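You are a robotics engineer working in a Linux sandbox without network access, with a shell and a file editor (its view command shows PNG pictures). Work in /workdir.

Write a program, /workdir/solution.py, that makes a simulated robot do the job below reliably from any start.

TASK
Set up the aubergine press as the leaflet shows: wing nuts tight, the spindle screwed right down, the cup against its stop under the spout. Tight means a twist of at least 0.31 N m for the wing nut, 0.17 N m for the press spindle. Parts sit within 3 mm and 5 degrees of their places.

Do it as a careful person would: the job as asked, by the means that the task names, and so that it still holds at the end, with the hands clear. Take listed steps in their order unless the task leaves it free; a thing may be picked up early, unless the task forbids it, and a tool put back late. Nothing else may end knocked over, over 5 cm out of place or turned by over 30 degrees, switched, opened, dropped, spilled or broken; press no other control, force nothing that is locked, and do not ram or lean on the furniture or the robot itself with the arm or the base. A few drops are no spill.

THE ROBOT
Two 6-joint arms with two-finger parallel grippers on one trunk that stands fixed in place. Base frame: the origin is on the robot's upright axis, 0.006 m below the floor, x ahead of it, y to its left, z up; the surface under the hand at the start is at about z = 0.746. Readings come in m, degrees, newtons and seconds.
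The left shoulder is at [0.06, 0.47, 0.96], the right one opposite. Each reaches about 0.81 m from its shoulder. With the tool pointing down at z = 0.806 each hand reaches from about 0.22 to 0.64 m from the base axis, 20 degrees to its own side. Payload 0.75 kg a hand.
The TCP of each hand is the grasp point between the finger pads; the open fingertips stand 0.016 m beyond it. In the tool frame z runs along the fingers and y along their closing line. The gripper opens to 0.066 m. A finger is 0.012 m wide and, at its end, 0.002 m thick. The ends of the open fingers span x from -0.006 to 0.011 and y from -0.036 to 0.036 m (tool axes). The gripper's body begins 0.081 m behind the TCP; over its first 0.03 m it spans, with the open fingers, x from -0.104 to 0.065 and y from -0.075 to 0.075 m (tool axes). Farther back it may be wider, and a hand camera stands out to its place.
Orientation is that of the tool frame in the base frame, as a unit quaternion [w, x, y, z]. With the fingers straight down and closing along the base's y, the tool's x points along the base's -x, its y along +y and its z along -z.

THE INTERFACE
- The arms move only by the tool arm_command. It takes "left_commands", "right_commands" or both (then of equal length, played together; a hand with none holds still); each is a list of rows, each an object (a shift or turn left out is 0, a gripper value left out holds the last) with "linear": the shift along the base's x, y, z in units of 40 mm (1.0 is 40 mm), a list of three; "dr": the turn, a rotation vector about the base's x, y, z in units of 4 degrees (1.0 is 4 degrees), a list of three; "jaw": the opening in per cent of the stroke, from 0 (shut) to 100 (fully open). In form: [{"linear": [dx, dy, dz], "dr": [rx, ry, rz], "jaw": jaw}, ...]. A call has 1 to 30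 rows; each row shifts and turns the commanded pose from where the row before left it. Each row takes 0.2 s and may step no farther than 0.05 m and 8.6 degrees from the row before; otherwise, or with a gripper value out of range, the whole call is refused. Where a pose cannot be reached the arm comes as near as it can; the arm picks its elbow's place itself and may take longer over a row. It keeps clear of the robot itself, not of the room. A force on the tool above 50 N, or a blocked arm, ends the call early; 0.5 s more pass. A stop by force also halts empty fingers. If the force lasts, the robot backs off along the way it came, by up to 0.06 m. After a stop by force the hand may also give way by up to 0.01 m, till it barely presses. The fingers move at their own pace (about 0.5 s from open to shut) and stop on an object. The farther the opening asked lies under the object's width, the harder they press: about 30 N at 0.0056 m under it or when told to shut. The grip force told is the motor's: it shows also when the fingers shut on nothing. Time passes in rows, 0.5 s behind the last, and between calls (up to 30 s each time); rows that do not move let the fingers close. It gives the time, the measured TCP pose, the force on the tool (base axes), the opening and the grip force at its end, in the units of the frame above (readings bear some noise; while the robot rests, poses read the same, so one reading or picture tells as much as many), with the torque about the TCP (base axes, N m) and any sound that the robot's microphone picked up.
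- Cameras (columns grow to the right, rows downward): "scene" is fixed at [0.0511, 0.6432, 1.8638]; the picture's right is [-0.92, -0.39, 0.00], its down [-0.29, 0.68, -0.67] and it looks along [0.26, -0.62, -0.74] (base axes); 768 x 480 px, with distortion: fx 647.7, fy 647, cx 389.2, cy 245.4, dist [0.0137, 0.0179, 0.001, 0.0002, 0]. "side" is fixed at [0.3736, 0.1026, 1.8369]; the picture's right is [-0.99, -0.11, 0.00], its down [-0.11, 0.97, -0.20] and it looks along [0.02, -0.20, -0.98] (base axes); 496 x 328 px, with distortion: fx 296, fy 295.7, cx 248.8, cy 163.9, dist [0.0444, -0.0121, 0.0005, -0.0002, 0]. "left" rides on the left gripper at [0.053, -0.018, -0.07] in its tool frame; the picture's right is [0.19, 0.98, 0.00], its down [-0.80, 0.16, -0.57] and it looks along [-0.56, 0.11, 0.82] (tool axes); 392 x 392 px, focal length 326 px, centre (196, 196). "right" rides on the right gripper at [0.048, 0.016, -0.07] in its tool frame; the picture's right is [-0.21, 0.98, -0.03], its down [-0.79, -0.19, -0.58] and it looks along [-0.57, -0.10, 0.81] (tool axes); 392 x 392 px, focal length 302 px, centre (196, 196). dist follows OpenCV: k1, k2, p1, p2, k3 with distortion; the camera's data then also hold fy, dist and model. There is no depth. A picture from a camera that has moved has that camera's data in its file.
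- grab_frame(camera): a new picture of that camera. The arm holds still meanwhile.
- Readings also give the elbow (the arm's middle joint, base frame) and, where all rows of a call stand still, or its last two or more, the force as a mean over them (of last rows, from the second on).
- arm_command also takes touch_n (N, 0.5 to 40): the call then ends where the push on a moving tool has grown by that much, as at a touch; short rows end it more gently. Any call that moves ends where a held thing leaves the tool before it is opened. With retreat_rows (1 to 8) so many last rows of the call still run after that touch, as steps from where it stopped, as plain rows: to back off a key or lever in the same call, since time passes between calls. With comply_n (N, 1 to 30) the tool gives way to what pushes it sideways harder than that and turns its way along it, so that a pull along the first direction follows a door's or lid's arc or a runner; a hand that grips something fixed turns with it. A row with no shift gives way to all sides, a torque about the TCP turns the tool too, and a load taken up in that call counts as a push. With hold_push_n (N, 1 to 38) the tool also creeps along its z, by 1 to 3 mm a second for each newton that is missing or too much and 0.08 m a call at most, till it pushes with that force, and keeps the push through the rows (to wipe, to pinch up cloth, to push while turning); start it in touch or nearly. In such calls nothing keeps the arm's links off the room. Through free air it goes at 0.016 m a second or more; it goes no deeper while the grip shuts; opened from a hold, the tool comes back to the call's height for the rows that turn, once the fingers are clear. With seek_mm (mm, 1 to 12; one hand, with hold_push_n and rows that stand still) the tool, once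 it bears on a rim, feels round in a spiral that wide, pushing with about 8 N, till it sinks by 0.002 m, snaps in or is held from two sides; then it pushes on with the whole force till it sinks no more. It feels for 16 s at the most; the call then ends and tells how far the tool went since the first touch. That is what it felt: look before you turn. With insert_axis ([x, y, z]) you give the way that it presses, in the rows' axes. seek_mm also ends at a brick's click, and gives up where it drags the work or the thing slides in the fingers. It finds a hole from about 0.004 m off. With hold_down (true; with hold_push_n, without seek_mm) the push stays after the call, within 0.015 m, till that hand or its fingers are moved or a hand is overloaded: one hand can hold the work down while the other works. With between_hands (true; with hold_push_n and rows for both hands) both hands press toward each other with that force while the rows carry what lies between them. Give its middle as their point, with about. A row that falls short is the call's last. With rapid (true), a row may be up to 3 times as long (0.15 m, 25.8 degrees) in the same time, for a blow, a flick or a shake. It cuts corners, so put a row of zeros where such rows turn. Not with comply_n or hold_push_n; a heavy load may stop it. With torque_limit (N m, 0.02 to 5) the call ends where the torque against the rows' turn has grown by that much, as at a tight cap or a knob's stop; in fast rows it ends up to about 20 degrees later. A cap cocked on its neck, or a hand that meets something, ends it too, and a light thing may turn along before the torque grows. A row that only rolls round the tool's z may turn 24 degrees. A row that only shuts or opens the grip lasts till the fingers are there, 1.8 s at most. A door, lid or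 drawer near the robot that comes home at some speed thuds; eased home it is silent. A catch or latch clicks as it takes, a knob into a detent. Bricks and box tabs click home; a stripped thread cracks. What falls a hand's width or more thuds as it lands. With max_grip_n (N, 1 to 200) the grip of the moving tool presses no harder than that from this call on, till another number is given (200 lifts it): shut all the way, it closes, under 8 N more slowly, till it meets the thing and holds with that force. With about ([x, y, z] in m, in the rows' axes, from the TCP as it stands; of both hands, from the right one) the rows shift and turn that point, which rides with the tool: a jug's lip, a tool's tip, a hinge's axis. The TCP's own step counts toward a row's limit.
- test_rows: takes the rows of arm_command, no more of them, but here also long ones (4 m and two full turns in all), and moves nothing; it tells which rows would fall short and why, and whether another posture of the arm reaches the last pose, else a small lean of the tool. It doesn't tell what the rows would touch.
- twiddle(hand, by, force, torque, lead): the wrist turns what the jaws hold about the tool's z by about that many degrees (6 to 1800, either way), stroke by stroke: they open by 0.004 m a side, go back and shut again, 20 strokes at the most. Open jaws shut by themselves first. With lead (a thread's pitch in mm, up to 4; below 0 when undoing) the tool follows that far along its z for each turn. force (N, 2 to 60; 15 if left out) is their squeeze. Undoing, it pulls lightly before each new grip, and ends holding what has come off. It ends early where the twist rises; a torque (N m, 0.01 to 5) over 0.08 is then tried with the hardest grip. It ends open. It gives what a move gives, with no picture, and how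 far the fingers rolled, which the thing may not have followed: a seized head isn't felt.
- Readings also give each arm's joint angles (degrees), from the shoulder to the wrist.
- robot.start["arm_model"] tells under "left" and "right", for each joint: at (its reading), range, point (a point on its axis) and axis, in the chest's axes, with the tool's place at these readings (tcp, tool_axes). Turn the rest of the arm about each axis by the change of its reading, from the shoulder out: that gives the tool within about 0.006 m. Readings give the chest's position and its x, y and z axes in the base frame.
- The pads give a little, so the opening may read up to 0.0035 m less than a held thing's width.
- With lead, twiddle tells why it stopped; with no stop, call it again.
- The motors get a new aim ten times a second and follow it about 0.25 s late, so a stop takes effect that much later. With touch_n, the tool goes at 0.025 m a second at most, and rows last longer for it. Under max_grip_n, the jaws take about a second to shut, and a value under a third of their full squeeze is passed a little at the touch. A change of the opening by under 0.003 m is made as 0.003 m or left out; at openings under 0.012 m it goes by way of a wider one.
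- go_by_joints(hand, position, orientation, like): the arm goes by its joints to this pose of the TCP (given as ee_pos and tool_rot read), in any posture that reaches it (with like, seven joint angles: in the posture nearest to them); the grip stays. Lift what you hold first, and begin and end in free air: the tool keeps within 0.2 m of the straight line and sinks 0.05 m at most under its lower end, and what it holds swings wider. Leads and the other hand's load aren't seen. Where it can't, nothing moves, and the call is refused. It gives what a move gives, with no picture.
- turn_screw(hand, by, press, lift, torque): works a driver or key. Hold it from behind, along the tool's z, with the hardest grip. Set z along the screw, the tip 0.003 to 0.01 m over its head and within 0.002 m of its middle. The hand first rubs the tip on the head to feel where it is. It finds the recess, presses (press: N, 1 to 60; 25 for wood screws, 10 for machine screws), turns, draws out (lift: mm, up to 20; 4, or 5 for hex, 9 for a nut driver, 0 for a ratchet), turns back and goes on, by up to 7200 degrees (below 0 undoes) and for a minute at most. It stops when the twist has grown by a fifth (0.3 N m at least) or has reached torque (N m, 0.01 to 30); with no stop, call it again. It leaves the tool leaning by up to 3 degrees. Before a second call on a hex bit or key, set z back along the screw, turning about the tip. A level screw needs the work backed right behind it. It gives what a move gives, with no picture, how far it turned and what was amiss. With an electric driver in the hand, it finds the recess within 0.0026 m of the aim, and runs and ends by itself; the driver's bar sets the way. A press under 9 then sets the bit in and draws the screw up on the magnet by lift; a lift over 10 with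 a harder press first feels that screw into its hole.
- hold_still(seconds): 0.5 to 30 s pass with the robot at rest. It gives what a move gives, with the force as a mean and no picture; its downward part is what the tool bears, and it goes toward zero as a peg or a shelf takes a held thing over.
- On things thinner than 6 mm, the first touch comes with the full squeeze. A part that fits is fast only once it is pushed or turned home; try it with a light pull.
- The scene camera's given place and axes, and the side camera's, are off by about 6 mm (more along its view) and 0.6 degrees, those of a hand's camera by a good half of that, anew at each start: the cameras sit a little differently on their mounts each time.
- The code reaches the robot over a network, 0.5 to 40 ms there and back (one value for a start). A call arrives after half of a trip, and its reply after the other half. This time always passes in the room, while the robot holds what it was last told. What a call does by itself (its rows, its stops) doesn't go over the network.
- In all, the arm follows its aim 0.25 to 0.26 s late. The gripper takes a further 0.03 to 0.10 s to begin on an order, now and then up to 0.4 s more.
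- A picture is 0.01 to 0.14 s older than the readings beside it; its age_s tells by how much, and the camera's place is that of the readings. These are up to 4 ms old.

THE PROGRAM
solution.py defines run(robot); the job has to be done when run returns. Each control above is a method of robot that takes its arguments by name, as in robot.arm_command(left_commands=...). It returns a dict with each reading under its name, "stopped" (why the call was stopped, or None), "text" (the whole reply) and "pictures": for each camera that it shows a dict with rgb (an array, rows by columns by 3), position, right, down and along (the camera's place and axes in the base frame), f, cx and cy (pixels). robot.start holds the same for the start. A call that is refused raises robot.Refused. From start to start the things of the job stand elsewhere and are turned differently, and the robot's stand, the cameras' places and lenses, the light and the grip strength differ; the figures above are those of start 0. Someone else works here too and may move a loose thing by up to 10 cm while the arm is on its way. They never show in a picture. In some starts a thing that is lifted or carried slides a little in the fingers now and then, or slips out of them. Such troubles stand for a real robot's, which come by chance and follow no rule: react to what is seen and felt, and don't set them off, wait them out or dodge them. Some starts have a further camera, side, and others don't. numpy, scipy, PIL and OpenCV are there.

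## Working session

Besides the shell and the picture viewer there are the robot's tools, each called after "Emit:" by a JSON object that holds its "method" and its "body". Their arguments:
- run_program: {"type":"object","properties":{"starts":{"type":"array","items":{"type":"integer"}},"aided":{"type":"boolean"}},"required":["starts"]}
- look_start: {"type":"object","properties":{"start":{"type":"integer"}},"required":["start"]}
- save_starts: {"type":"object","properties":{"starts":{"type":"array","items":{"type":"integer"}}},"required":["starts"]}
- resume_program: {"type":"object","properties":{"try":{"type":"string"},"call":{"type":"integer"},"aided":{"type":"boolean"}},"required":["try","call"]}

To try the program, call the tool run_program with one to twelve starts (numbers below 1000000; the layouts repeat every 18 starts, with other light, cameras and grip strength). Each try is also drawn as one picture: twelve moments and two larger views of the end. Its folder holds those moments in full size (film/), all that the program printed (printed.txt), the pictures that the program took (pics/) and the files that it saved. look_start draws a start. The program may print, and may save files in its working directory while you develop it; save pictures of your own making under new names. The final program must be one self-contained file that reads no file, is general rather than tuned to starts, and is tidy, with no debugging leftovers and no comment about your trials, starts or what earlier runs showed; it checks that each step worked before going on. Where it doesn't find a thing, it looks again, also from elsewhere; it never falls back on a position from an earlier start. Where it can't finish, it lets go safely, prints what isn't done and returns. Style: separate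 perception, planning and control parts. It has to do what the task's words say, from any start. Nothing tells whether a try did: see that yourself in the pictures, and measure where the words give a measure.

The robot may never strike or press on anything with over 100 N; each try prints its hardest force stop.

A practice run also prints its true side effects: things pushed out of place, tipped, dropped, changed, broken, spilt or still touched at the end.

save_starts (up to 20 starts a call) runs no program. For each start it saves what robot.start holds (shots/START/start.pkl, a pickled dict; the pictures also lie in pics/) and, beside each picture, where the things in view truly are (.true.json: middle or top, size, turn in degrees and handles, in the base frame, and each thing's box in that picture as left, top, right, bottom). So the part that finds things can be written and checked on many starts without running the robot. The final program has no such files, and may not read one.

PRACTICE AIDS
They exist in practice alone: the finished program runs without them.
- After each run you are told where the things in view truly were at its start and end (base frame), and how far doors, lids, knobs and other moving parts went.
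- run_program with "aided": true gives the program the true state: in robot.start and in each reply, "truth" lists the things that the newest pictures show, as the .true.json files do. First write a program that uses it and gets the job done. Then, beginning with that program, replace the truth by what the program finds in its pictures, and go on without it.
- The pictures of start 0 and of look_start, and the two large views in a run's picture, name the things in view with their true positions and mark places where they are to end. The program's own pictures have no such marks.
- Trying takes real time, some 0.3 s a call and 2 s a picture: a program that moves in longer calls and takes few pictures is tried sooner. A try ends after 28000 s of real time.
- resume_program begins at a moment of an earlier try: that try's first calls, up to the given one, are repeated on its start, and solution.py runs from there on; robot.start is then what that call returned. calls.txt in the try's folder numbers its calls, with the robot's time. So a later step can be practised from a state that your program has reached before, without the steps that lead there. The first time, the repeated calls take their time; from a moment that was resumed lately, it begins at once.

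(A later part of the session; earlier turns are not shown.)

```bash
cd /workdir && cat src/h_job.py
```

```text
# ======================================================================================
# Skills: looking, taking, setting down, screwing
# ======================================================================================

# Viewpoints high above the table: bearing from the shoulder toward the middle, reach, height, turn, lean, roll.
SURVEY = ((0, 0.28, 1.09, 0, -25, 0), (5, 0.42, 1.12, 25, -10, 15), (8, 0.49, 1.10, 60, 15, 0),
          (20, 0.40, 1.06, -15, 5, -20), (25, 0.29, 1.14, 10, -15, 0), (30, 0.44, 1.06, -35, -15, 0),
          (35, 0.56, 1.10, 20, 40, 20), (42, 0.42, 1.12, 0, 0, -15), (45, 0.58, 1.06, -45, 25, 0),
          (55, 0.45, 1.06, 15, -15, 10), (58, 0.48, 1.10, -70, 5, -10), (50, 0.58, 1.08, -10, 45, 0))


class Skills:
    def __init__(self, robot):
        self.link = Link(robot)
        self.rig = Rig(robot.start)
        self.scene = Scene(self.rig)
        self.planner = Planner(self.rig, self.scene)
        self.arms = {hand: Arm(self.link, self.rig, hand) for hand in SIDE}
        self.origins = {}
        self.fixed_cameras = [name for name in robot.start["pictures"] if name not in SIDE]

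    @property
    def plan(self):
        self.planner.note_arms(self.link.joints(), self.link.openings())
        return self.planner

    def view(self, camera):
        return self.rig.view(camera, self.link.picture(camera), self.link.joints(), self.link.openings())

    def move(self, hand, q):
        self.arms[hand].travel(self.plan.route(hand, q), 0.7 if hand in self.scene.held else 1.0)

    def rest_posture(self, hand):
        return inverse(hand, Pose(shoulder(hand) + [0.24, 0.1 * SIDE[hand], 0.13], tool_axes(20 * DEG * SIDE[hand], 0)))

    def is_parked(self, hand):
        return np.abs(self.arms[hand].q - self.rest_posture(hand)).max() < 5 * DEG

    def park(self, hand):
        if not self.is_parked(hand):
            self.move(hand, self.rest_posture(hand))

    def survey(self, offset=0.0):
        """Pictures of the whole table from both hands and the fixed cameras."""
        views = [self.view(camera) for camera in self.fixed_cameras]
        for hand, arm in self.arms.items():
            inward = -SIDE[hand] * DEG
            for way, reach, height, turn, lean, roll in SURVEY:
                place = level(shoulder(hand)) + reach * along(way * inward + offset) + height * UP
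                axes = tool_axes((way + turn) * inward, lean * DEG, roll * inward)
                arm.travel([arm.q, inverse(hand, Pose(place, axes))])
                views.append(self.view(hand))
            arm.travel([arm.q, self.rest_posture(hand)])
        return views

    def get_ready(self):
        """Calibrates the arms and finds the press and its parts."""
        for hand, arm in self.arms.items():
            arm.travel([arm.q, self.rest_posture(hand)])
            arm.anchor()
        views, missing = [], ["table"]
        for offset in (0, 8 * DEG, -8 * DEG):
            views += self.survey(offset)
            calibrate(self.rig, views)
            missing = self.scene.search_all(views)
            if not missing:
                return
        raise Trouble("not found: " + ", ".join(missing))

    def look(self, hand, points, distance, count=2, screens=(), views=()):
        """Adds pictures of these points by one hand's camera, each from another side."""
        views = list(views)
        for _ in range(count):
            self.move(hand, self.plan.lookout(hand, points, distance, [v.pose.p for v in views], screens))
            views.append(self.view(hand))
        return views

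    def refit(self, name, views, spread):
        """Corrects where a thing stands; tells whether all the views show it there."""
        fit = self.scene.fit(name, self.scene.things[name], views, spread)
        if fit and fit.weakest > 0.75 * GOOD_FIT[fit.thing.kind]:
            self.scene.things[name] = fit.thing
            return True
        return False

    def refit_held(self, hand, views, spread):
        fit = EdgeFit(self.rig, self.scene.held[hand], views, spread, self.scene.others(None), hand)
        if fit.quality > 0.9 * GOOD_FIT[fit.thing.kind]:
            self.scene.held[hand] = fit.thing
            return True
        return False

    def find(self, name):
        """Looks for a thing that is not where it was: about that place first, then all over the table."""
        last = self.scene.things[name]
        hand = "left" if last.pose.p[1] > -0.05 else "right"
        self.park(OTHER[hand])
        below = level(last.pose.p) + self.rig.table * UP
        around = np.array([below + 0.08 * along(a * DEG) + 0.02 * UP for a in range(0, 360, 45)])
        views = self.look(hand, around, 0.36, 3, [Thing("zone", Pose(below), solids=[Tube(130, 0, 60)])])
        if not self.scene.search_again(name, views + [self.view(camera) for camera in self.fixed_cameras]):
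            self.park(hand)
            if not self.scene.search_again(name, self.survey()):
                raise Trouble(f"the {name} is not to be found")

    def reach(self, name, hand, hold, opening):
        """Takes two close looks at a thing and sets the open fingers about it; tells whether it was at its place."""
        arm, things = self.arms[hand], self.scene.things
        self.park(OTHER[hand])
        arm.jaws(JAW_STROKE)
        eye = approach(things[name].pose @ hold)[0] @ self.rig.mount(hand).p
        self.move(hand, self.plan.lookout(hand, things[name].surface()[::4], 0.19, [eye]))
        views = [self.view(hand)]
        if not self.refit(name, views, upright_leeway(PARTS[name], 2)):
            return False
        self.move(hand, self.rig.joints(hand, approach(things[name].pose @ hold)[0]))
        views.append(self.view(hand))
        if not any(self.refit(name, chosen, upright_leeway(PARTS[name], 2)) for chosen in (views, views[1:])):
            return False
        _, above, grasp = approach(things[name].pose @ hold)
        arm.jaws(opening)
        arm.slide(above)
        arm.settle(above, aside=1.5 * MM, height=4 * MM)
        arm.slide(grasp.shifted(2 * MM * UP), 0.25)
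        arm.settle(grasp, height=1.3 * MM)
        return True

    def grasp(self, hand, thing, grip):
        """Shuts the fingers; tells whether they stopped at the thing's width."""
        arm = self.arms[hand]
        arm.jaws(0.0, HANDLING[thing.kind].force)
        say("opening %.1f for %.1f" % (arm.opening / MM, grip.width * thing.scale))
        return arm.opening > 1 * MM and -4.5 < arm.opening / MM - grip.width * thing.scale < 3 + 0.1 * grip.width

    def take(self, name, leg):
        """Picks a thing up; tells whether that worked."""
        hand, things = leg.hold.hand, self.scene.things
        arm = self.arms[hand]
        things[name] = things[name].at(leg.start)
        if not self.reach(name, hand, leg.hold.tool, opening_for(leg.hold.grip)):
            return False
        if not self.grasp(hand, things[name], leg.hold.grip):
            arm.jaws(opening_for(leg.hold.grip))
            self.withdraw(hand)
            return False
        held = arm.tool.inverse() @ things[name].pose
        held = held.shifted([0, leg.hold.tool.inverse().p[1] - held.p[1], 0])
        self.origins[hand] = name, things[name].pose
        self.scene.held[hand] = things.pop(name).at(held)
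        arm.lift(HANDLING[PARTS[name]].lift * MM)
        say("load %.1f" % arm.load, tr(PARTS[name], arm.tool.p))
        self.refit_held(hand, [self.view(hand)], leeway((1.5, 1, 1.5), (3, 3, 3)))
        return True

    def measure(self, hand, base, points):
        """Sees, with both hands' cameras, where the held thing is against its base."""
        views = self.look(OTHER[hand], points, 0.17 + norm(np.ptp(points, axis=0)) / 2, views=[self.view(hand)])
        self.park(OTHER[hand])
        if base:
            self.refit(base, views, leeway((1.5, 1.5, 1), (0, 0, 0.3 * (base in SYMMETRY))))
        return any(self.refit_held(hand, views, leeway((2 * wide,) * 3, (3 * wide,) * 3)) for wide in (1, 3))

    def tool_for(self, hand, pose):
        """The tool's pose that brings the held thing to this pose."""
        return pose @ self.scene.held[hand].pose.inverse()

    def withdraw(self, hand):
        away, above, _ = approach(self.arms[hand].tool)
        self.arms[hand].slide(above, 0.3)
        self.arms[hand].slide(away)

    def let_go(self, hand, pose=None):
        """Opens the hand, takes it away, and notes where the thing comes to rest."""
        arm = self.arms[hand]
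        held, width = self.scene.held.pop(hand), arm.opening
        self.scene.things[self.origins[hand][0]] = held.at(pose or arm.tool @ held.pose)
        arm.load = 0.0
        arm.relax()
        arm.jaws(width + 8 * MM)
        arm.jaws(width + 21 * MM)
        self.withdraw(hand)

    def insert(self, hand, base, seat, depth):
        """Lowers the held thing into its seat, a pose in its base's frame, which it enters from this height."""
        arm, things = self.arms[hand], self.scene.things
        hover = (depth + HOVER + 2 * MM * arm.load) * UP
        for _ in range(4):
            pose = things[base].pose @ seat if base else seat
            self.move(hand, self.rig.joints(hand, self.tool_for(hand, pose).shifted(hover)))
            surface = self.scene.held[hand].at(pose.shifted((depth + HOVER / 2) * UP)).surface()
            if not self.measure(hand, base, surface[surface[:, 2] < surface[:, 2].min() + 0.03][::3]):
                continue
            pose = things[base].pose @ seat if base else seat
            goal, point = self.tool_for(hand, pose), self.scene.held[hand].pose.p
            arm.slide(goal.shifted((depth + 8 * MM) * UP), 0.3)
            arm.settle(goal.shifted((depth + 5 * MM) * UP), point, aside=0.7 * MM, turn=0.8 * DEG)
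            if depth > 15 * MM:
                if arm.lower(goal.shifted((depth - 9 * MM) * UP), point) > 0:
                    say("blocked at the rim")
                    arm.slide(goal.shifted(hover), 0.3)
                    continue
                arm.slide(goal.shifted(6 * MM * UP), 0.3)
            left = arm.lower(goal.shifted(-10 * MM * UP), point) - 10 * MM
            say("left %.1f" % (left / MM), tr(self.scene.held[hand].kind, arm.tool @ point))
            if left < 4 * MM and (not base or self.scene.held[hand].kind not in THREADS or self.engage(hand)):
                return
            arm.slide(arm.tool.shifted(hover - left * UP), 0.3)
        raise Trouble(f"the {self.origins[hand][0]} does not go into its seat")

    def engage(self, hand):
        """Turns the held thing into its thread; tells whether it then withstands a light pull."""
        arm = self.arms[hand]
        start, axis = arm.tool, arm.tool @ self.scene.held[hand].pose.p
        angle = -self.plan.room_to_turn(hand, axis)
        arm.swing(axis, angle, start.turned(angle * UP, axis).shifted(-3 * MM * UP), 0.5)
        low = arm.tool
        arm.slide(low.shifted(10 * MM * UP), 0.2)
        risen = arm.tool.p[2] - low.p[2]
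        say("engage %.0f risen %.1f" % (angle / DEG, risen / MM), tr(self.scene.held[hand].kind), arm.opening)
        arm.relax()
        return risen < 5 * MM

    def centre(self, hand, pose):
        """Slides the held thing, just clear of what it stands on, to this pose."""
        arm, point = self.arms[hand], self.scene.held[hand].pose.p
        goal = self.tool_for(hand, pose.shifted(((arm.tool @ point)[2] - pose.p[2] + 1.5 * MM) * UP))
        way = level(goal.p - arm.tool.p)
        if norm(way) > 8 * MM:
            arm.slide(goal.shifted(-4 * MM * unit(way)), 0.15)
        arm.settle(goal, point, 0.6 * MM, 1.2 * MM, tries=8)
        say("centred", arm.miss(goal, point)[:3] / MM, tr(self.scene.held[hand].kind, arm.tool @ point))

    def put_back(self, hand):
        """Sets the held thing down where it was taken or, failing that, on what is below it."""
        arm = self.arms[hand]
        try:
            self.insert(hand, None, self.origins[hand][1], HANDLING[self.scene.held[hand].kind].lift * MM - 20 * MM)
        except Trouble:
            if arm.opening > 1 * MM:
                arm.lower(arm.tool.shifted((self.rig.table + 0.02 - arm.tool.p[2]) * UP))
        self.let_go(hand)

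    def make_safe(self):
        """Frees the hands after a mishap; tells whether a thing has slipped out of one."""
        lost = False
        for hand, arm in self.arms.items():
            if hand in self.scene.held:
                arm.jaws(0.0, HANDLING[self.scene.held[hand].kind].force)
                if arm.opening > 1 * MM:
                    self.put_back(hand)
                else:
                    lost = True
                    self.let_go(hand)
            elif not self.is_parked(hand):
                arm.jaws(arm.opening + 16 * MM)
                self.withdraw(hand)
        return lost

    def screw_down(self, name):
        """Turns a started nut or spindle, stroke by stroke, until it is tight."""
        things, stance = self.scene.things, self.plan.stance(name)
        arm, thread = self.arms[stance.hand], THREADS[PARTS[name]]
        say("STANCE", stance.hand, "%.2f" % stance.cost, np.degrees(stance[2:]))
        heading, grip = next_stroke(things[name], stance)
        hold = things[name].pose.inverse() @ screwing_pose(things[name], grip, stance.lean, heading)
        if not self.reach(name, arm.hand, hold, JAW_STROKE):
            raise Trouble(f"the {name} is not on its thread")
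        bears = False
        for _ in range(int(16 * thread.travel / thread.pitch)):
            grip = self.swing_back(name, stance)
            if self.grasp(arm.hand, things[name], grip):
                before = arm.heading
                twists = self.stroke(arm, things[name].pose.p, stance.low, thread, bears)
                turned = wrap(arm.heading - before)
                say("stroke %.0f" % (turned / DEG), np.array(twists), things[name].pose.p / MM, "%.0f" % (things[name].pose.yaw / DEG), tr(PARTS[name], things[name].pose.p))
                sunk = thread.pitch * MM * turned / (2 * math.pi)
                things[name] = things[name].at(things[name].pose.turned(turned * UP).shifted(sunk * UP))
                bears = twists[-1] > thread.snug
                arm.relax()
                if is_tight(twists, thread):
                    arm.jaws(JAW_STROKE)
                    return self.withdraw(arm.hand)
            arm.jaws(JAW_STROKE)
        raise Trouble(f"the {name} does not get tight")

    def swing_back(self, name, stance):
        """Takes the open fingers to where the next stroke begins, as the hand's camera sees it; gives the grip."""
        arm, things = self.arms[stance.hand], self.scene.things
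        heading, grip = next_stroke(things[name], stance)
        for _ in range(3):
            arm.swing(things[name].pose.p, wrap(heading - arm.heading),
                      screwing_pose(things[name], grip, stance.lean, heading), 1.2)
            views, planned = [self.view(arm.hand)], heading
            if not any(self.refit(name, views, leeway((wide, wide, wide), (0, 0, 8 * wide))) for wide in (0.7, 2.5)):
                raise Trouble(f"the {name} is not between the fingers")
            heading, grip = next_stroke(things[name], stance)
            if abs(heading - planned) < 6 * DEG:
                break
        arm.settle(screwing_pose(things[name], grip, stance.lean, heading), (0, 0, 0), 1.2 * MM, 1.5 * MM, 2 * DEG, 8)
        return grip

    @staticmethod
    def stroke(arm, axis, end, thread, bears):
        """Turns to the end heading, in small steps once the thing bears; gives the twist after each step."""
        twists = [arm.twist]
        if not bears:
            try:
                arm.swing(axis, wrap(end - arm.heading), torque_limit=0.12)
                return [arm.twist]
            except Halted:
                pass
        while wrap(arm.heading - end) > 2 * DEG and not is_tight(twists, thread):
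            arm.swing(axis, -5 * DEG, pace=0.5)
            twists.append(arm.twist)
            say("   step", tr("", axis), self_text(arm))
        return twists


def is_tight(twists, thread):
    """Whether the twist has reached its mark, or has stayed near it while the fingers began to slip."""
    firm = [twist for twist in twists[1:] if twist > thread.snug]
    return len(firm) >= 2 and twists[-1] > thread.tight or len(firm) >= 5
```

```bash
cd /workdir && cat src/i_steps.py; cat src/e_scene.py
```

```text
# ======================================================================================
# The job
# ======================================================================================

BAR_SEAT = PLATE_TOP + TUBE_LENGTH
Step = namedtuple("Step", "name base point rim slack run_up", defaults=(None, 0.0))
Step.__doc__ = """A part, what it goes onto, its place there, and the height at which it first meets that. For a part
that nothing centres: how far off it may end, and how far in front of its place it is set down (mm)."""
STEPS = (
    Step("basket", "press", (0, 0, DISH_FLOOR), 81, 2.8),
    Step("plunger", "basket", (0, 0, 53), 81, 1.8),
    Step("first tube", "press", (0, ROD_OFFSET, PLATE_TOP), ROD_TOP),
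    Step("second tube", "press", (0, -ROD_OFFSET, PLATE_TOP), ROD_TOP),
    Step("crossbar", "press", (0, 0, BAR_SEAT), ROD_TOP),
    Step("first nut", "press", (0, ROD_OFFSET, ROD_TOP), ROD_TOP),
    Step("second nut", "press", (0, -ROD_OFFSET, ROD_TOP), ROD_TOP),
    Step("spindle", "crossbar", (0, 0, BOSS_TOP), BOSS_TOP),
    Step("cup", "press", (CUP_PLACE + 1.3, 0, PLATE_TOP), PLATE_TOP, 2.2, 24),
)


def place_of(step, scene):
    base, kind = scene.things[step.base], PARTS[step.name]
    poses = spun(Pose(base.point(*step.point), rot_z(base.pose.yaw + 90 * DEG)), 180 if kind == "crossbar" else 10)
    if kind == "crossbar":  # its holes leave room for a cant, which eases a long reach
        poses = [pose.turned(cant * DEG * pose.r[:, 0], pose @ (BAR_TOP / 3 * MM * UP))
                 for pose in poses for cant in (0, -4, 4, -8, 8)]
    entry = base.pose.r @ [-step.run_up, 0, step.rim - step.point[2]] * base.scale * MM + HOVER * UP
    return Place(poses, entry, -30 * DEG * (kind in THREADS))


class Job(Skills):
    def deal(self, first, second):
        """Shares two like parts between their two places in the easier way."""
        things = self.scene.things
        twins, costs = (things[first.name], things[second.name]), []
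        for order in (twins, twins[::-1]):
            things[first.name], things[second.name] = order
            costs.append(self.plan.carry(first.name, place_of(first, self.scene))[0])
            del things[first.name]
            costs[-1] += self.plan.carry(second.name, place_of(second, self.scene))[0]
        say("deal", np.array(costs))
        things[first.name], things[second.name] = twins if costs[0] <= costs[1] else twins[::-1]

    def bring(self, step):
        """Carries a part to its seat or, if it has to change hands, to a free place on the table."""
        things, place = self.scene.things, place_of(step, self.scene)
        cost, leg, spare = self.plan.carry(step.name, place)
        if cost == math.inf:
            raise Trouble(f"no hand can carry the {step.name} from where it lies")
        hand = leg.hold.hand
        say("LEG", step.name, hand, "%.2f" % leg.cost, "relay" if spare else "", "lean %.0f" % (180 - leg.hold.tool.tilt / DEG), "cant %.0f" % (leg.goal.tilt / DEG), leg.hold.grip[:2])
        if not self.take(step.name, leg):
            self.find(step.name)
        elif spare:
            self.insert(hand, None, leg.goal, 0.0)
            self.let_go(hand, leg.goal)
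        else:
            inward = things[step.base].pose.inverse()
            self.insert(hand, step.base, inward @ leg.goal.shifted(level(place.entry)), place.entry[2] - HOVER)
            if step.slack:
                self.centre(hand, things[step.base].pose @ inward @ leg.goal)
            yaw = (self.arms[hand].tool @ self.scene.held[hand].pose).yaw
            self.let_go(hand, Pose(things[step.base].point(*step.point), rot_z(yaw)))

    def offset(self, step):
        return self.scene.things[step.name].pose.p - self.scene.things[step.base].point(*step.point)

    def in_place(self, step):
        """Looks whether a part sits where it belongs."""
        things, kind = self.scene.things, PARTS[step.name]
        if norm(level(self.offset(step))) > 0.02:
            return False
        points, views = things[step.name].surface()[::4], []
        hand = min(SIDE, key=lambda side: norm(self.arms[side].tool.p - points.mean(0)))
        spread = upright_leeway(kind, 2) + leeway((0, 0, 1), (1, 1, 0))
        self.arms[hand].jaws(JAW_STROKE)
        for count in (2, 1, 1):
            views = self.look(hand, points, 0.14 + norm(np.ptp(points, axis=0)) / 2, count, views=views)
            self.refit(step.base, views[-2:], leeway((1.5, 1.5, 1), (0, 0, 0.3 * (step.base in SYMMETRY))))
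            if any(self.refit(step.name, views[-2:], wide * spread) for wide in (1, 3)):
                break
        else:
            self.find(step.name)
        offset, sunk = self.offset(step) / MM, THREADS[kind].travel if kind in THREADS else 0
        say("CHECK", step.name, offset, "tilt %.1f" % (things[step.name].pose.tilt / DEG), tr(kind, things[step.name].pose.p))
        return (norm(offset[:2]) < (step.slack or 3.5) and -6 - sunk < offset[2] < 3
                and things[step.name].pose.tilt < 4.5 * DEG)

    def tighten(self, step):
        """Screws a part down and checks that it has gone the whole way."""
        self.screw_down(step.name)
        say("TIGHT", step.name, self.offset(step) / MM, tr(PARTS[step.name], self.scene.things[step.name].pose.p))
        if self.offset(step)[2] / MM > 3.5 - THREADS[PARTS[step.name]].travel:
            raise Trouble(f"the {step.name} binds before it is down")

    def assemble(self, step):
        """Goes on, from whatever the cameras show, until a part is in its place."""
        mishaps, lost = [], False
        for _ in range(12):
            try:
                if lost:
                    self.find(step.name)
                    lost = False
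                if self.in_place(step):
                    return self.tighten(step) if PARTS[step.name] in THREADS else None
                self.bring(step)
            except Trouble as mishap:
                say("MISHAP", mishap)
                mishaps.append(mishap)
                lost = self.make_safe() or lost
                if len(mishaps) == 4:
                    raise
        raise Trouble(f"the {step.name} could not be brought to its place")

    def work(self):
        for step, following in zip(STEPS, STEPS[1:] + STEPS[:1]):
            say("=====", step.name, "clock %.0f" % self.link.reply["clock"])
            if PARTS[step.name] == PARTS[following.name]:
                self.deal(step, following)
            self.assemble(step)
            self.scene.loose.remove(step.name)

    def clear_hands(self):
        for _, hand in itertools.product(range(3), SIDE):
            with suppress(Trouble):
                if self.scene.held:
                    self.make_safe()
                try:
                    self.park(hand)
                except Trouble:
                    self.withdraw(hand)


def run(robot):
    job = Job(robot)
    try:
        job.get_ready()
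        job.work()
        print("The press is set up.")
    except Trouble as trouble:
        print(f"Stopped: {trouble}. Not done:", ", ".join(s.name for s in STEPS if s.name in job.scene.loose))
    finally:
        job.clear_hands()


# ======================================================================================
# Perception: what stands where
# ======================================================================================

PARTS = {"block": "block", "basket": "basket", "plunger": "plunger", "crossbar": "crossbar", "cup": "cup",
         "first tube": "tube", "second tube": "tube", "spindle": "spindle", "first nut": "nut", "second nut": "nut"}
FOOT_HEIGHTS = {"tube": (32.5, 0.0), "spindle": (5.0,)}
GOOD_FIT = {"press": 0.55, "leaflet": 0.4, "block": 0.58, "crossbar": 0.66, "basket": 0.55, "plunger": 0.55, "cup": 0.55,
            "tube": 0.5, "spindle": 0.52, "nut": 0.54}


def yaws_to_try(kind):
    period = SYMMETRY.get(kind)
    if period == 360:
        return np.radians(np.arange(-45, 46, 3))
    return np.radians(np.arange(0, period, 15 if kind in ("nut", "spindle") else 3)) if period else [0.0]


def upright_leeway(kind, shift_mm, scale=0.0):
    turn = 0 if kind not in SYMMETRY else 8 if kind in ("nut", "spindle") else 2
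    return leeway((shift_mm, shift_mm, 0.6), (0.7 * (kind == "tube"),) * 2 + (turn,), scale)


class Scene:
    """The things that stand somewhere, by name, and those in the hands, in their tool frames."""

    def __init__(self, rig):
        self.rig, self.things, self.held, self.loose = rig, {}, {}, set(PARTS)

    def others(self, name):
        return [thing for other, thing in self.things.items() if other != name]

    def fit(self, name, guess, views, spread):
        """The fitted thing, or None if the views don't bear it out."""
        fit = EdgeFit(self.rig, guess, views, spread, self.others(name))
        return fit if fit.quality > GOOD_FIT[guess.kind] else None

    def vacant(self, name, guess):
        """Whether no other thing takes up that place."""
        return all(np.mean(other.distance(guess.surface()) < 4 * MM) < 0.45 for other in self.others(name))

    def search(self, name, guesses, table_map, allowed=lambda thing: True, scale_spread=0.0):
        """Looks all over the table for a thing that stands as high, and is as large, as one of the guesses."""
        fits = []
        for guess in guesses:
            candidates = table_map.candidates(guess, yaws_to_try(guess.kind))
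            for candidate in itertools.islice((c for c in candidates if allowed(c) and self.vacant(name, c)), 4):
                fits.append(self.fit(name, candidate, table_map.views, upright_leeway(guess.kind, 4, scale_spread)))
        best = max(filter(None, fits), key=lambda fit: fit.quality * fit.count ** 0.1, default=None)
        if best:
            self.things[name] = best.thing
        return best

    def search_part(self, name, table_map):
        kind, scale = PARTS[name], self.things["press"].scale
        feet = [Pose((self.rig.table + height * scale * MM) * UP) for height in FOOT_HEIGHTS.get(kind, (0.0,))]
        return self.search(name, [Thing(kind, foot, scale) for foot in feet], table_map)

    def has_gone(self, name, views):
        """Whether the views show the thing's place well, but not the thing."""
        fit = EdgeFit(self.rig, self.things[name], views, upright_leeway(PARTS[name], 2), self.others(name))
        return fit.count > 100 and fit.quality < 0.85 * GOOD_FIT[PARTS[name]]

    def search_again(self, name, views):
        """Looks for a thing that has moved, and for the loose things that moved with it; tells whether it was found."""
        names = [other for other in PARTS if other == name or other in self.loose and self.has_gone(other, views)]
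        last, table_map = {other: self.things.pop(other) for other in names}, TableMap(self.rig, views)
        missing = [other for other in names if not self.search_part(other, table_map)]
        self.things.update({other: last[other] for other in missing})
        return name not in missing

    def search_all(self, views):
        """Looks for the press and all about it; gives the names of the parts that are missing."""
        table_map, floor = TableMap(self.rig, views), Pose(self.rig.table * UP)
        self.things.clear()
        if not self.search("press", [Thing("press", floor, s) for s in (0.92, 1.0)], table_map, scale_spread=0.03):
            return ["press"]
        self.search("leaflet", [Thing("leaflet", floor, s) for s in (0.96, 1.0, 1.04)], table_map,
                    lambda thing: self.things["press"].pose.local(thing.pose.p)[0] > 0.15, 0.02)
        return [name for name in PARTS if not self.search_part(name, table_map)]
```

```bash
cd /workdir && cat src/a_geom.py src/b_shapes.py
```

```text
"""Sets up the aubergine press with two soft six-joint arms.

Parts of this file: geometry, shapes, perception, planning, control, and the job itself.
Lengths are in metres and angles in radians unless a name says otherwise.
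"""
import itertools
import math
from collections import namedtuple
from contextlib import suppress

import cv2
import numpy as np
from scipy import ndimage, sparse
from scipy.optimize import least_squares
from scipy.sparse.csgraph import connected_components
from scipy.spatial import ConvexHull
from scipy.spatial.transform import Rotation

DEG = math.pi / 180
MM = 1e-3
UP = np.array([0.0, 0.0, 1.0])
SIDE = {"left": 1.0, "right": -1.0}
OTHER = {"left": "right", "right": "left"}


class Trouble(Exception):
    """A step did not work out."""


# ======================================================================================
# Geometry and kinematics
# ======================================================================================

UPPER_ARM, FOREARM, HAND_LENGTH = 0.3059, 0.3000, 0.1997
ELBOW_CRANK = 11.2 * DEG


def norm(v):
    return np.linalg.norm(v, axis=-1)


def unit(v):
    v = np.asarray(v, float)
    return v / np.maximum(np.linalg.norm(v, axis=-1, keepdims=True), 1e-12)


def level(v):
    return np.asarray(v, float) * [1.0, 1.0, 0.0]


def bearing(v):
    return math.atan2(v[1], v[0])


def along(heading):
    return np.array([math.cos(heading), math.sin(heading), 0.0])


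def wrap(angle, period=2 * math.pi):
    return (angle + period / 2) % period - period / 2


def rot(vector):
    return cv2.Rodrigues(np.asarray(vector, float))[0]


def rotvec(matrix):
    return Rotation.from_matrix(matrix).as_rotvec()


def rot_z(a):
    c, s = math.cos(a), math.sin(a)
    return np.array([[c, -s, 0.0], [s, c, 0.0], [0.0, 0.0, 1.0]])


def rot_y(a):
    c, s = math.cos(a), math.sin(a)
    return np.array([[c, 0.0, s], [0.0, 1.0, 0.0], [-s, 0.0, c]])


def skew(v):
    s = np.zeros(v.shape + (3,))
    s[..., 0, 1], s[..., 0, 2], s[..., 1, 2] = -v[..., 2], v[..., 1], -v[..., 0]
    return s - np.swapaxes(s, -1, -2)


class Pose:
    """A rigid frame: origin p, axes in the columns of r."""

    def __init__(self, p=(0.0, 0.0, 0.0), r=None):
        self.p = np.array(p, float)
        self.r = np.eye(3) if r is None else r

    def __matmul__(self, other):
        if isinstance(other, Pose):
            return Pose(self.p + self.r @ other.p, self.r @ other.r)
        return np.asarray(other, float) @ self.r.T + self.p

    def inverse(self):
        return Pose(-self.r.T @ self.p, self.r.T)

    def local(self, points):
        return (points - self.p) @ self.r

    def shifted(self, by):
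        return Pose(self.p + by, self.r)

    def turned(self, vector, about=None):
        r = rot(vector)
        return Pose(self.p if about is None else about + r @ (self.p - about), r @ self.r)

    def minus(self, other):
        """The shift and the turn that lead from the other frame to this one."""
        return np.concatenate([self.p - other.p, rotvec(self.r @ other.r.T)])

    @property
    def yaw(self):
        return bearing(self.r[:, 0])

    @property
    def tilt(self):
        return math.acos(max(-1.0, min(1.0, self.r[2, 2])))


def tool_axes(heading, lean, roll=0.0):
    """Fingers leaning from straight down toward the heading; without roll they close level."""
    return rot_z(heading) @ rot_y(math.pi - lean) @ rot_z(roll)


def shoulder(hand):
    return np.array([0.06, 0.47 * SIDE[hand], 0.96])


def skeleton(hand, q):
    """Elbow, wrist and tool pose of the nominal arm."""
    m = -SIDE[hand]
    waist = rot_z(m * q[0])
    elbow = shoulder(hand) + UPPER_ARM * (waist @ rot_y(q[1] + ELBOW_CRANK))[:, 2]
    forearm = waist @ rot_y(q[1] + q[2])
    wrist = elbow + FOREARM * forearm[:, 2]
    r = forearm @ rot_z(m * q[3]) @ rot_y(q[4]) @ rot_z(m * q[5])
    return elbow, wrist, Pose(wrist + HAND_LENGTH * r[:, 2], r)


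def forward(hand, q):
    return skeleton(hand, q)[2]


def inverse(hand, tool):
    """Joints of the nominal arm, elbow up; beyond its reach the arm comes out stretched."""
    m = -SIDE[hand]
    w = tool.p - HAND_LENGTH * tool.r[:, 2] - shoulder(hand)
    d = math.sqrt(w @ w)
    c = max(-1.0, min(1.0, (d * d - UPPER_ARM ** 2 - FOREARM ** 2) / (2 * UPPER_ARM * FOREARM)))
    bend = math.acos(c)
    q1 = math.acos(w[2] / d) - math.atan2(FOREARM * math.sin(bend), UPPER_ARM + FOREARM * c) - ELBOW_CRANK
    q2 = bend + ELBOW_CRANK
    e = (rot_z(bearing(w)) @ rot_y(q1 + q2)).T @ tool.r
    return np.array([m * bearing(w), q1, q2, m * math.atan2(e[1, 2], e[0, 2]),
                     math.acos(max(-1.0, min(1.0, e[2, 2]))), m * math.atan2(e[2, 1], -e[2, 0])])


def jacobian(hand, q, point=(0.0, 0.0, 0.0)):
    """How a point of the tool frame shifts, and the tool turns, with each joint."""
    elbow, wrist, tool = skeleton(hand, q)
    m = -SIDE[hand]
    across = rot_z(m * q[0])[:, 1]
    axes = np.array([m * UP, across, across, m * unit(wrist - elbow), tool.r @ rot_z(-m * q[5])[:, 1], m * tool.r[:, 2]])
    hinges = np.array([shoulder(hand), shoulder(hand), elbow, wrist, wrist, wrist])
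    return np.hstack([np.cross(axes, tool @ point - hinges), axes]).T


def straight(start, goal, count):
    way = goal.minus(start)
    return [start.turned(t * way[3:]).shifted(t * way[:3]) for t in np.linspace(0, 1, count)]


def read_pose(reply, hand):
    w, x, y, z = reply[hand + "_tool_rot"]
    return Pose(reply[hand + "_ee_pos"], Rotation.from_quat([x, y, z, w]).as_matrix())


# ======================================================================================
# Shapes (in millimetres, at scale 1; the scale is measured at each start)
# ======================================================================================

def spaced(length):
    """Fractions at which an edge of this length is sampled."""
    count = int(min(max(1.5 * abs(length) ** 0.6, 2), 60))
    return (np.arange(count) + 0.5) / count


class Tube:
    """An upright cylinder. It may have a bore, have six lobes, or be a sector (middle, half width in degrees)."""

    def __init__(self, radius, low, high, bore=0.0, at=(0.0, 0.0), sector=(0, 180), lobes=0.0):
        self.radius, self.low, self.high, self.bore, self.lobes = radius, low, high, bore, lobes
        self.at = np.array([*at, 0.0])
        self.middle, self.half = np.radians(sector)
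        points, tangents = [], []
        for r, z in itertools.product((radius, bore) if bore else (radius,), (low, high)):
            a = self.middle + self.half * (2 * spaced(2 * self.half * r) - 1)
            outward = np.column_stack([np.cos(a), np.sin(a), 0 * a])
            points.append(self.at + (r + lobes * np.cos(6 * a))[:, None] * outward + z * UP)
            tangents.append(unit(r * np.cross(UP, outward) - 6 * lobes * np.sin(6 * a)[:, None] * outward))
        self.points, self.tangents = np.vstack(points), np.vstack(tangents)
        self.heights = np.outer(low + (high - low) * spaced(high - low), UP)

    def outline(self, eye):
        e = eye - self.at
        graze = math.acos(min(1.0, self.radius / max(math.hypot(e[0], e[1]), 1e-6)))
        flanks = [self.at + self.radius * along(a) + self.heights for a in (bearing(e) - graze, bearing(e) + graze)
                  if abs(wrap(a - self.middle)) <= self.half and not self.lobes]
        return (np.vstack([self.points] + flanks),
                np.vstack([self.tangents, np.tile(UP, (len(flanks) * len(self.heights), 1))]))

    def hides(self, eye, points):
        p, d = points - self.at, eye - points
        a, b = d[:, 0] ** 2 + d[:, 1] ** 2 + 1e-9, p[:, 0] * d[:, 0] + p[:, 1] * d[:, 1]
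        nearest = p[:, 0] ** 2 + p[:, 1] ** 2 - b * b / a
        planes = (np.array([[self.low + SKIN], [self.high - SKIN]]) - p[:, 2]) / (d[:, 2] + 1e-9)
        chord = np.sqrt(np.maximum((self.radius - SKIN) ** 2 - nearest, 0) / a)
        enter = np.maximum(np.maximum(planes.min(0), -b / a - chord), 0)
        leave = np.minimum(np.minimum(planes.max(0), -b / a + chord), 1)
        hidden = enter < leave
        if self.bore:
            walls = [self.distance(points + t[:, None] * d) < -SKIN / 2 for t in (enter, leave)]
            hidden &= walls[0] | walls[1]
        return hidden

    def distance(self, points):
        p = points - self.at
        r = np.hypot(p[..., 0], p[..., 1])
        aside = np.maximum(r - self.radius, self.bore - r) if self.bore else r - self.radius - self.lobes
        if self.half < 3:
            aside = np.maximum(aside, r * (abs(wrap(np.arctan2(p[..., 1], p[..., 0]) - self.middle)) - self.half))
        beyond = np.maximum(self.low - p[..., 2], p[..., 2] - self.high)
        return np.where((aside > 0) & (beyond > 0), np.hypot(aside, beyond), np.maximum(aside, beyond))


class Hull:
    """The convex body that some corners span."""

    def __init__(self, corners):
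        corners = np.array(corners, float)
        hull = ConvexHull(corners)
        self.planes = np.unique(hull.equations.round(5), axis=0)
        points, tangents, faces = [], [], []
        for i, neighbours in enumerate(hull.neighbors):
            for j in neighbours:
                if i < j and hull.equations[i, :3] @ hull.equations[j, :3] < 0.999:
                    a, b = corners[np.intersect1d(hull.simplices[i], hull.simplices[j])]
                    for share in spaced(norm(b - a)):
                        points.append(a + share * (b - a))
                        tangents.append(unit(b - a))
                        faces.append(hull.equations[[i, j]])
        self.points, self.tangents, self.faces = np.array(points), np.array(tangents), np.array(faces)
        self.sharp = (self.faces[:, 0, :3] * self.faces[:, 1, :3]).sum(1) < 0.6

    def outline(self, eye):
        facing = self.faces @ [*eye, 1.0] > 0
        drawn = self.sharp | (facing[:, 0] != facing[:, 1])
        return self.points[drawn], self.tangents[drawn]

    def hides(self, eye, points):
        gap = points @ self.planes[:, :3].T + self.planes[:, 3] + SKIN
        rate = (eye - points) @ self.planes[:, :3].T + 1e-9
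        enter = np.where(rate < 0, -gap / rate, 0).max(1, initial=0)
        return enter < np.where(rate > 0, -gap / rate, 1).min(1, initial=1)

    def distance(self, points):
        return (points @ self.planes[:, :3].T + self.planes[:, 3]).max(-1)


def box(xs, ys, zs):
    return Hull(list(itertools.product(xs, ys, zs)))


def cone(*rings):
    return Hull([1.004 * radius * along(a * DEG) + z * UP for radius, z in rings for a in range(0, 360, 12)])


class Thing:
    """A body made of tubes and hulls, at a pose and a scale."""

    def __init__(self, kind, pose, scale=1.0, solids=None):
        self.kind, self.pose, self.scale = kind, pose, scale
        self.solids = SHAPES[kind] if solids is None else solids

    def at(self, pose, scale=None):
        return Thing(self.kind, pose, scale or self.scale, self.solids)

    def point(self, x, y, z):
        return self.pose @ (np.array([x, y, z]) * self.scale * MM)

    def own(self, points):
        return self.pose.local(points) / (self.scale * MM)

    def outline(self, eye):
        """Points and tangents of the edges that an eye at this place sees."""
        e = self.own(eye)
        points, tangents = map(np.vstack, zip(*(s.outline(e) for s in self.solids)))
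        for solid in self.solids:
            seen = ~solid.hides(e, points)
            points, tangents = points[seen], tangents[seen]
        return self.pose @ (points * self.scale * MM), tangents @ self.pose.r.T

    def hides(self, eye, points):
        e, p = self.own(eye), self.own(points)
        return np.any([s.hides(e, p) for s in self.solids], axis=0)

    def distance(self, points):
        p = self.own(points)
        return np.min([s.distance(p) for s in self.solids], axis=0) * self.scale * MM

    def bounds_distance(self, points):
        """A quick figure that the distance is not under."""
        corners, p = np.vstack([s.points for s in self.solids]), self.own(points)
        return (np.maximum(corners.min(0) - p, p - corners.max(0)).max(-1) - 2) * self.scale * MM

    def surface(self):
        """Points on the thing's edges and on its upright faces."""
        layers = [s.points for s in self.solids]
        layers += [level(s.points[::3]) + h for s in self.solids if isinstance(s, Tube) for h in s.heights[1::3]]
        return self.pose @ (np.vstack(layers) * self.scale * MM)


def press_shape():
    solids = [box((-141.4, 80.4), (-116.1, 116.1), (0, PLATE_TOP)), cone((45, PLATE_TOP), (43, 22), (26, 27)),
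              Tube(25.8, 22, 68), cone((68.6, 67.5), (72.6, 86)), Tube(69.6, 85, 86),
              box((-92.9, -69), (-10.4, 10.4), (67.4, 70.5)),
              Tube(31.2, PLATE_TOP, 21.3, 26.7, at=(CUP_PLACE, 0), sector=(0, 90))]
    for s in (-1, 1):
        solids += [Tube(3.7, PLATE_TOP, ROD_TOP, at=(0, s * ROD_OFFSET)),
                   box((-92.9, -70), (s * 10.4, s * 13.0), (67.4, 81.7))]
    return solids


def wing(side):
    profile = ((6.5, 3), (12, 3), (23, 14.5), (21.8, 20), (19, 22.4), (15.5, 22.4), (12.5, 20.5), (6.5, 11))
    return Hull([(side * x, y, z) for x, z in profile for y in (-2.2, 2.2)])


def finger_shape(side, sections):
    return Hull([(x, side * y, z) for z, xs, ys in sections for x in xs for y in ys])


SKIN = 0.15
JAW_STROKE = 0.066
PLATE_TOP, DISH_FLOOR, ROD_TOP, ROD_OFFSET, CUP_PLACE = 15.0, 71.3, 195.4, 91.3, -105.3
TUBE_LENGTH, BAR_TOP, BOSS_TOP = 158.0, 14.1, 18.2
SHAPES = {
    "press": press_shape(),
    "basket": [Tube(48.3, 0, 81, 46.4), Tube(44, 0, 56.4)],
    "plunger": [Tube(43.7, 0, 13), Tube(15.1, 13, 45.7)],
    "tube": [Tube(10.05, 0, TUBE_LENGTH, 5.9)],
    "crossbar": [box((-109.3, 109.3), (-17.1, 17.1), (0, BAR_TOP)), Tube(14.3, BAR_TOP, BOSS_TOP, 7.6)]
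    + [Tube(5.9, BAR_TOP - 1, BAR_TOP, at=(s * ROD_OFFSET, 0)) for s in (-1, 1)],
    "nut": [Tube(9, 0, 11, 5.2), wing(-1), wing(1)],
    "spindle": [Tube(5.8, 0, 70.5), Tube(11.7, 70.5, 78.3), Tube(24.4, 78.3, 94.8, lobes=2.1)],
    "cup": [cone((24.3, 0), (28.6, 40.7)), Tube(25.1, 39.7, 40.7)],
    "block": [box((-101, 101), (-30.4, 30.4), (0, 32.5))],
    "leaflet": [Hull([(x, y, z) for x, z in ((-97, 0), (97, 0), (50, 268)) for y in (-212, 212)])],
    "gripper": [box((-19, 21), (-76, 76), (-106, -77)), box((-32, 28), (-28, 28), (-215, -106)),
                box((-107, -32), (-23, 23), (-146, -89))],
    "link": [Tube(33, -25, 325)],
    "trunk": [box((-300, 183), (-620, 620), (0, 838))] + [Tube(85, 835, 1000, at=(60, s * 470)) for s in (-1, 1)],
}
FINGER_SECTIONS = ((16, (-2, 8.5), (0, 1.5)), (-35, (-13, 19), (3.5, 22)), (-55, (-24, 31), (5.5, 26)),
                   (-80, (-17, 24), (6, 26)))
FINGERS = {s: [finger_shape(s, FINGER_SECTIONS[:2]), finger_shape(s, FINGER_SECTIONS[1:])] for s in (-1, 1)}
```

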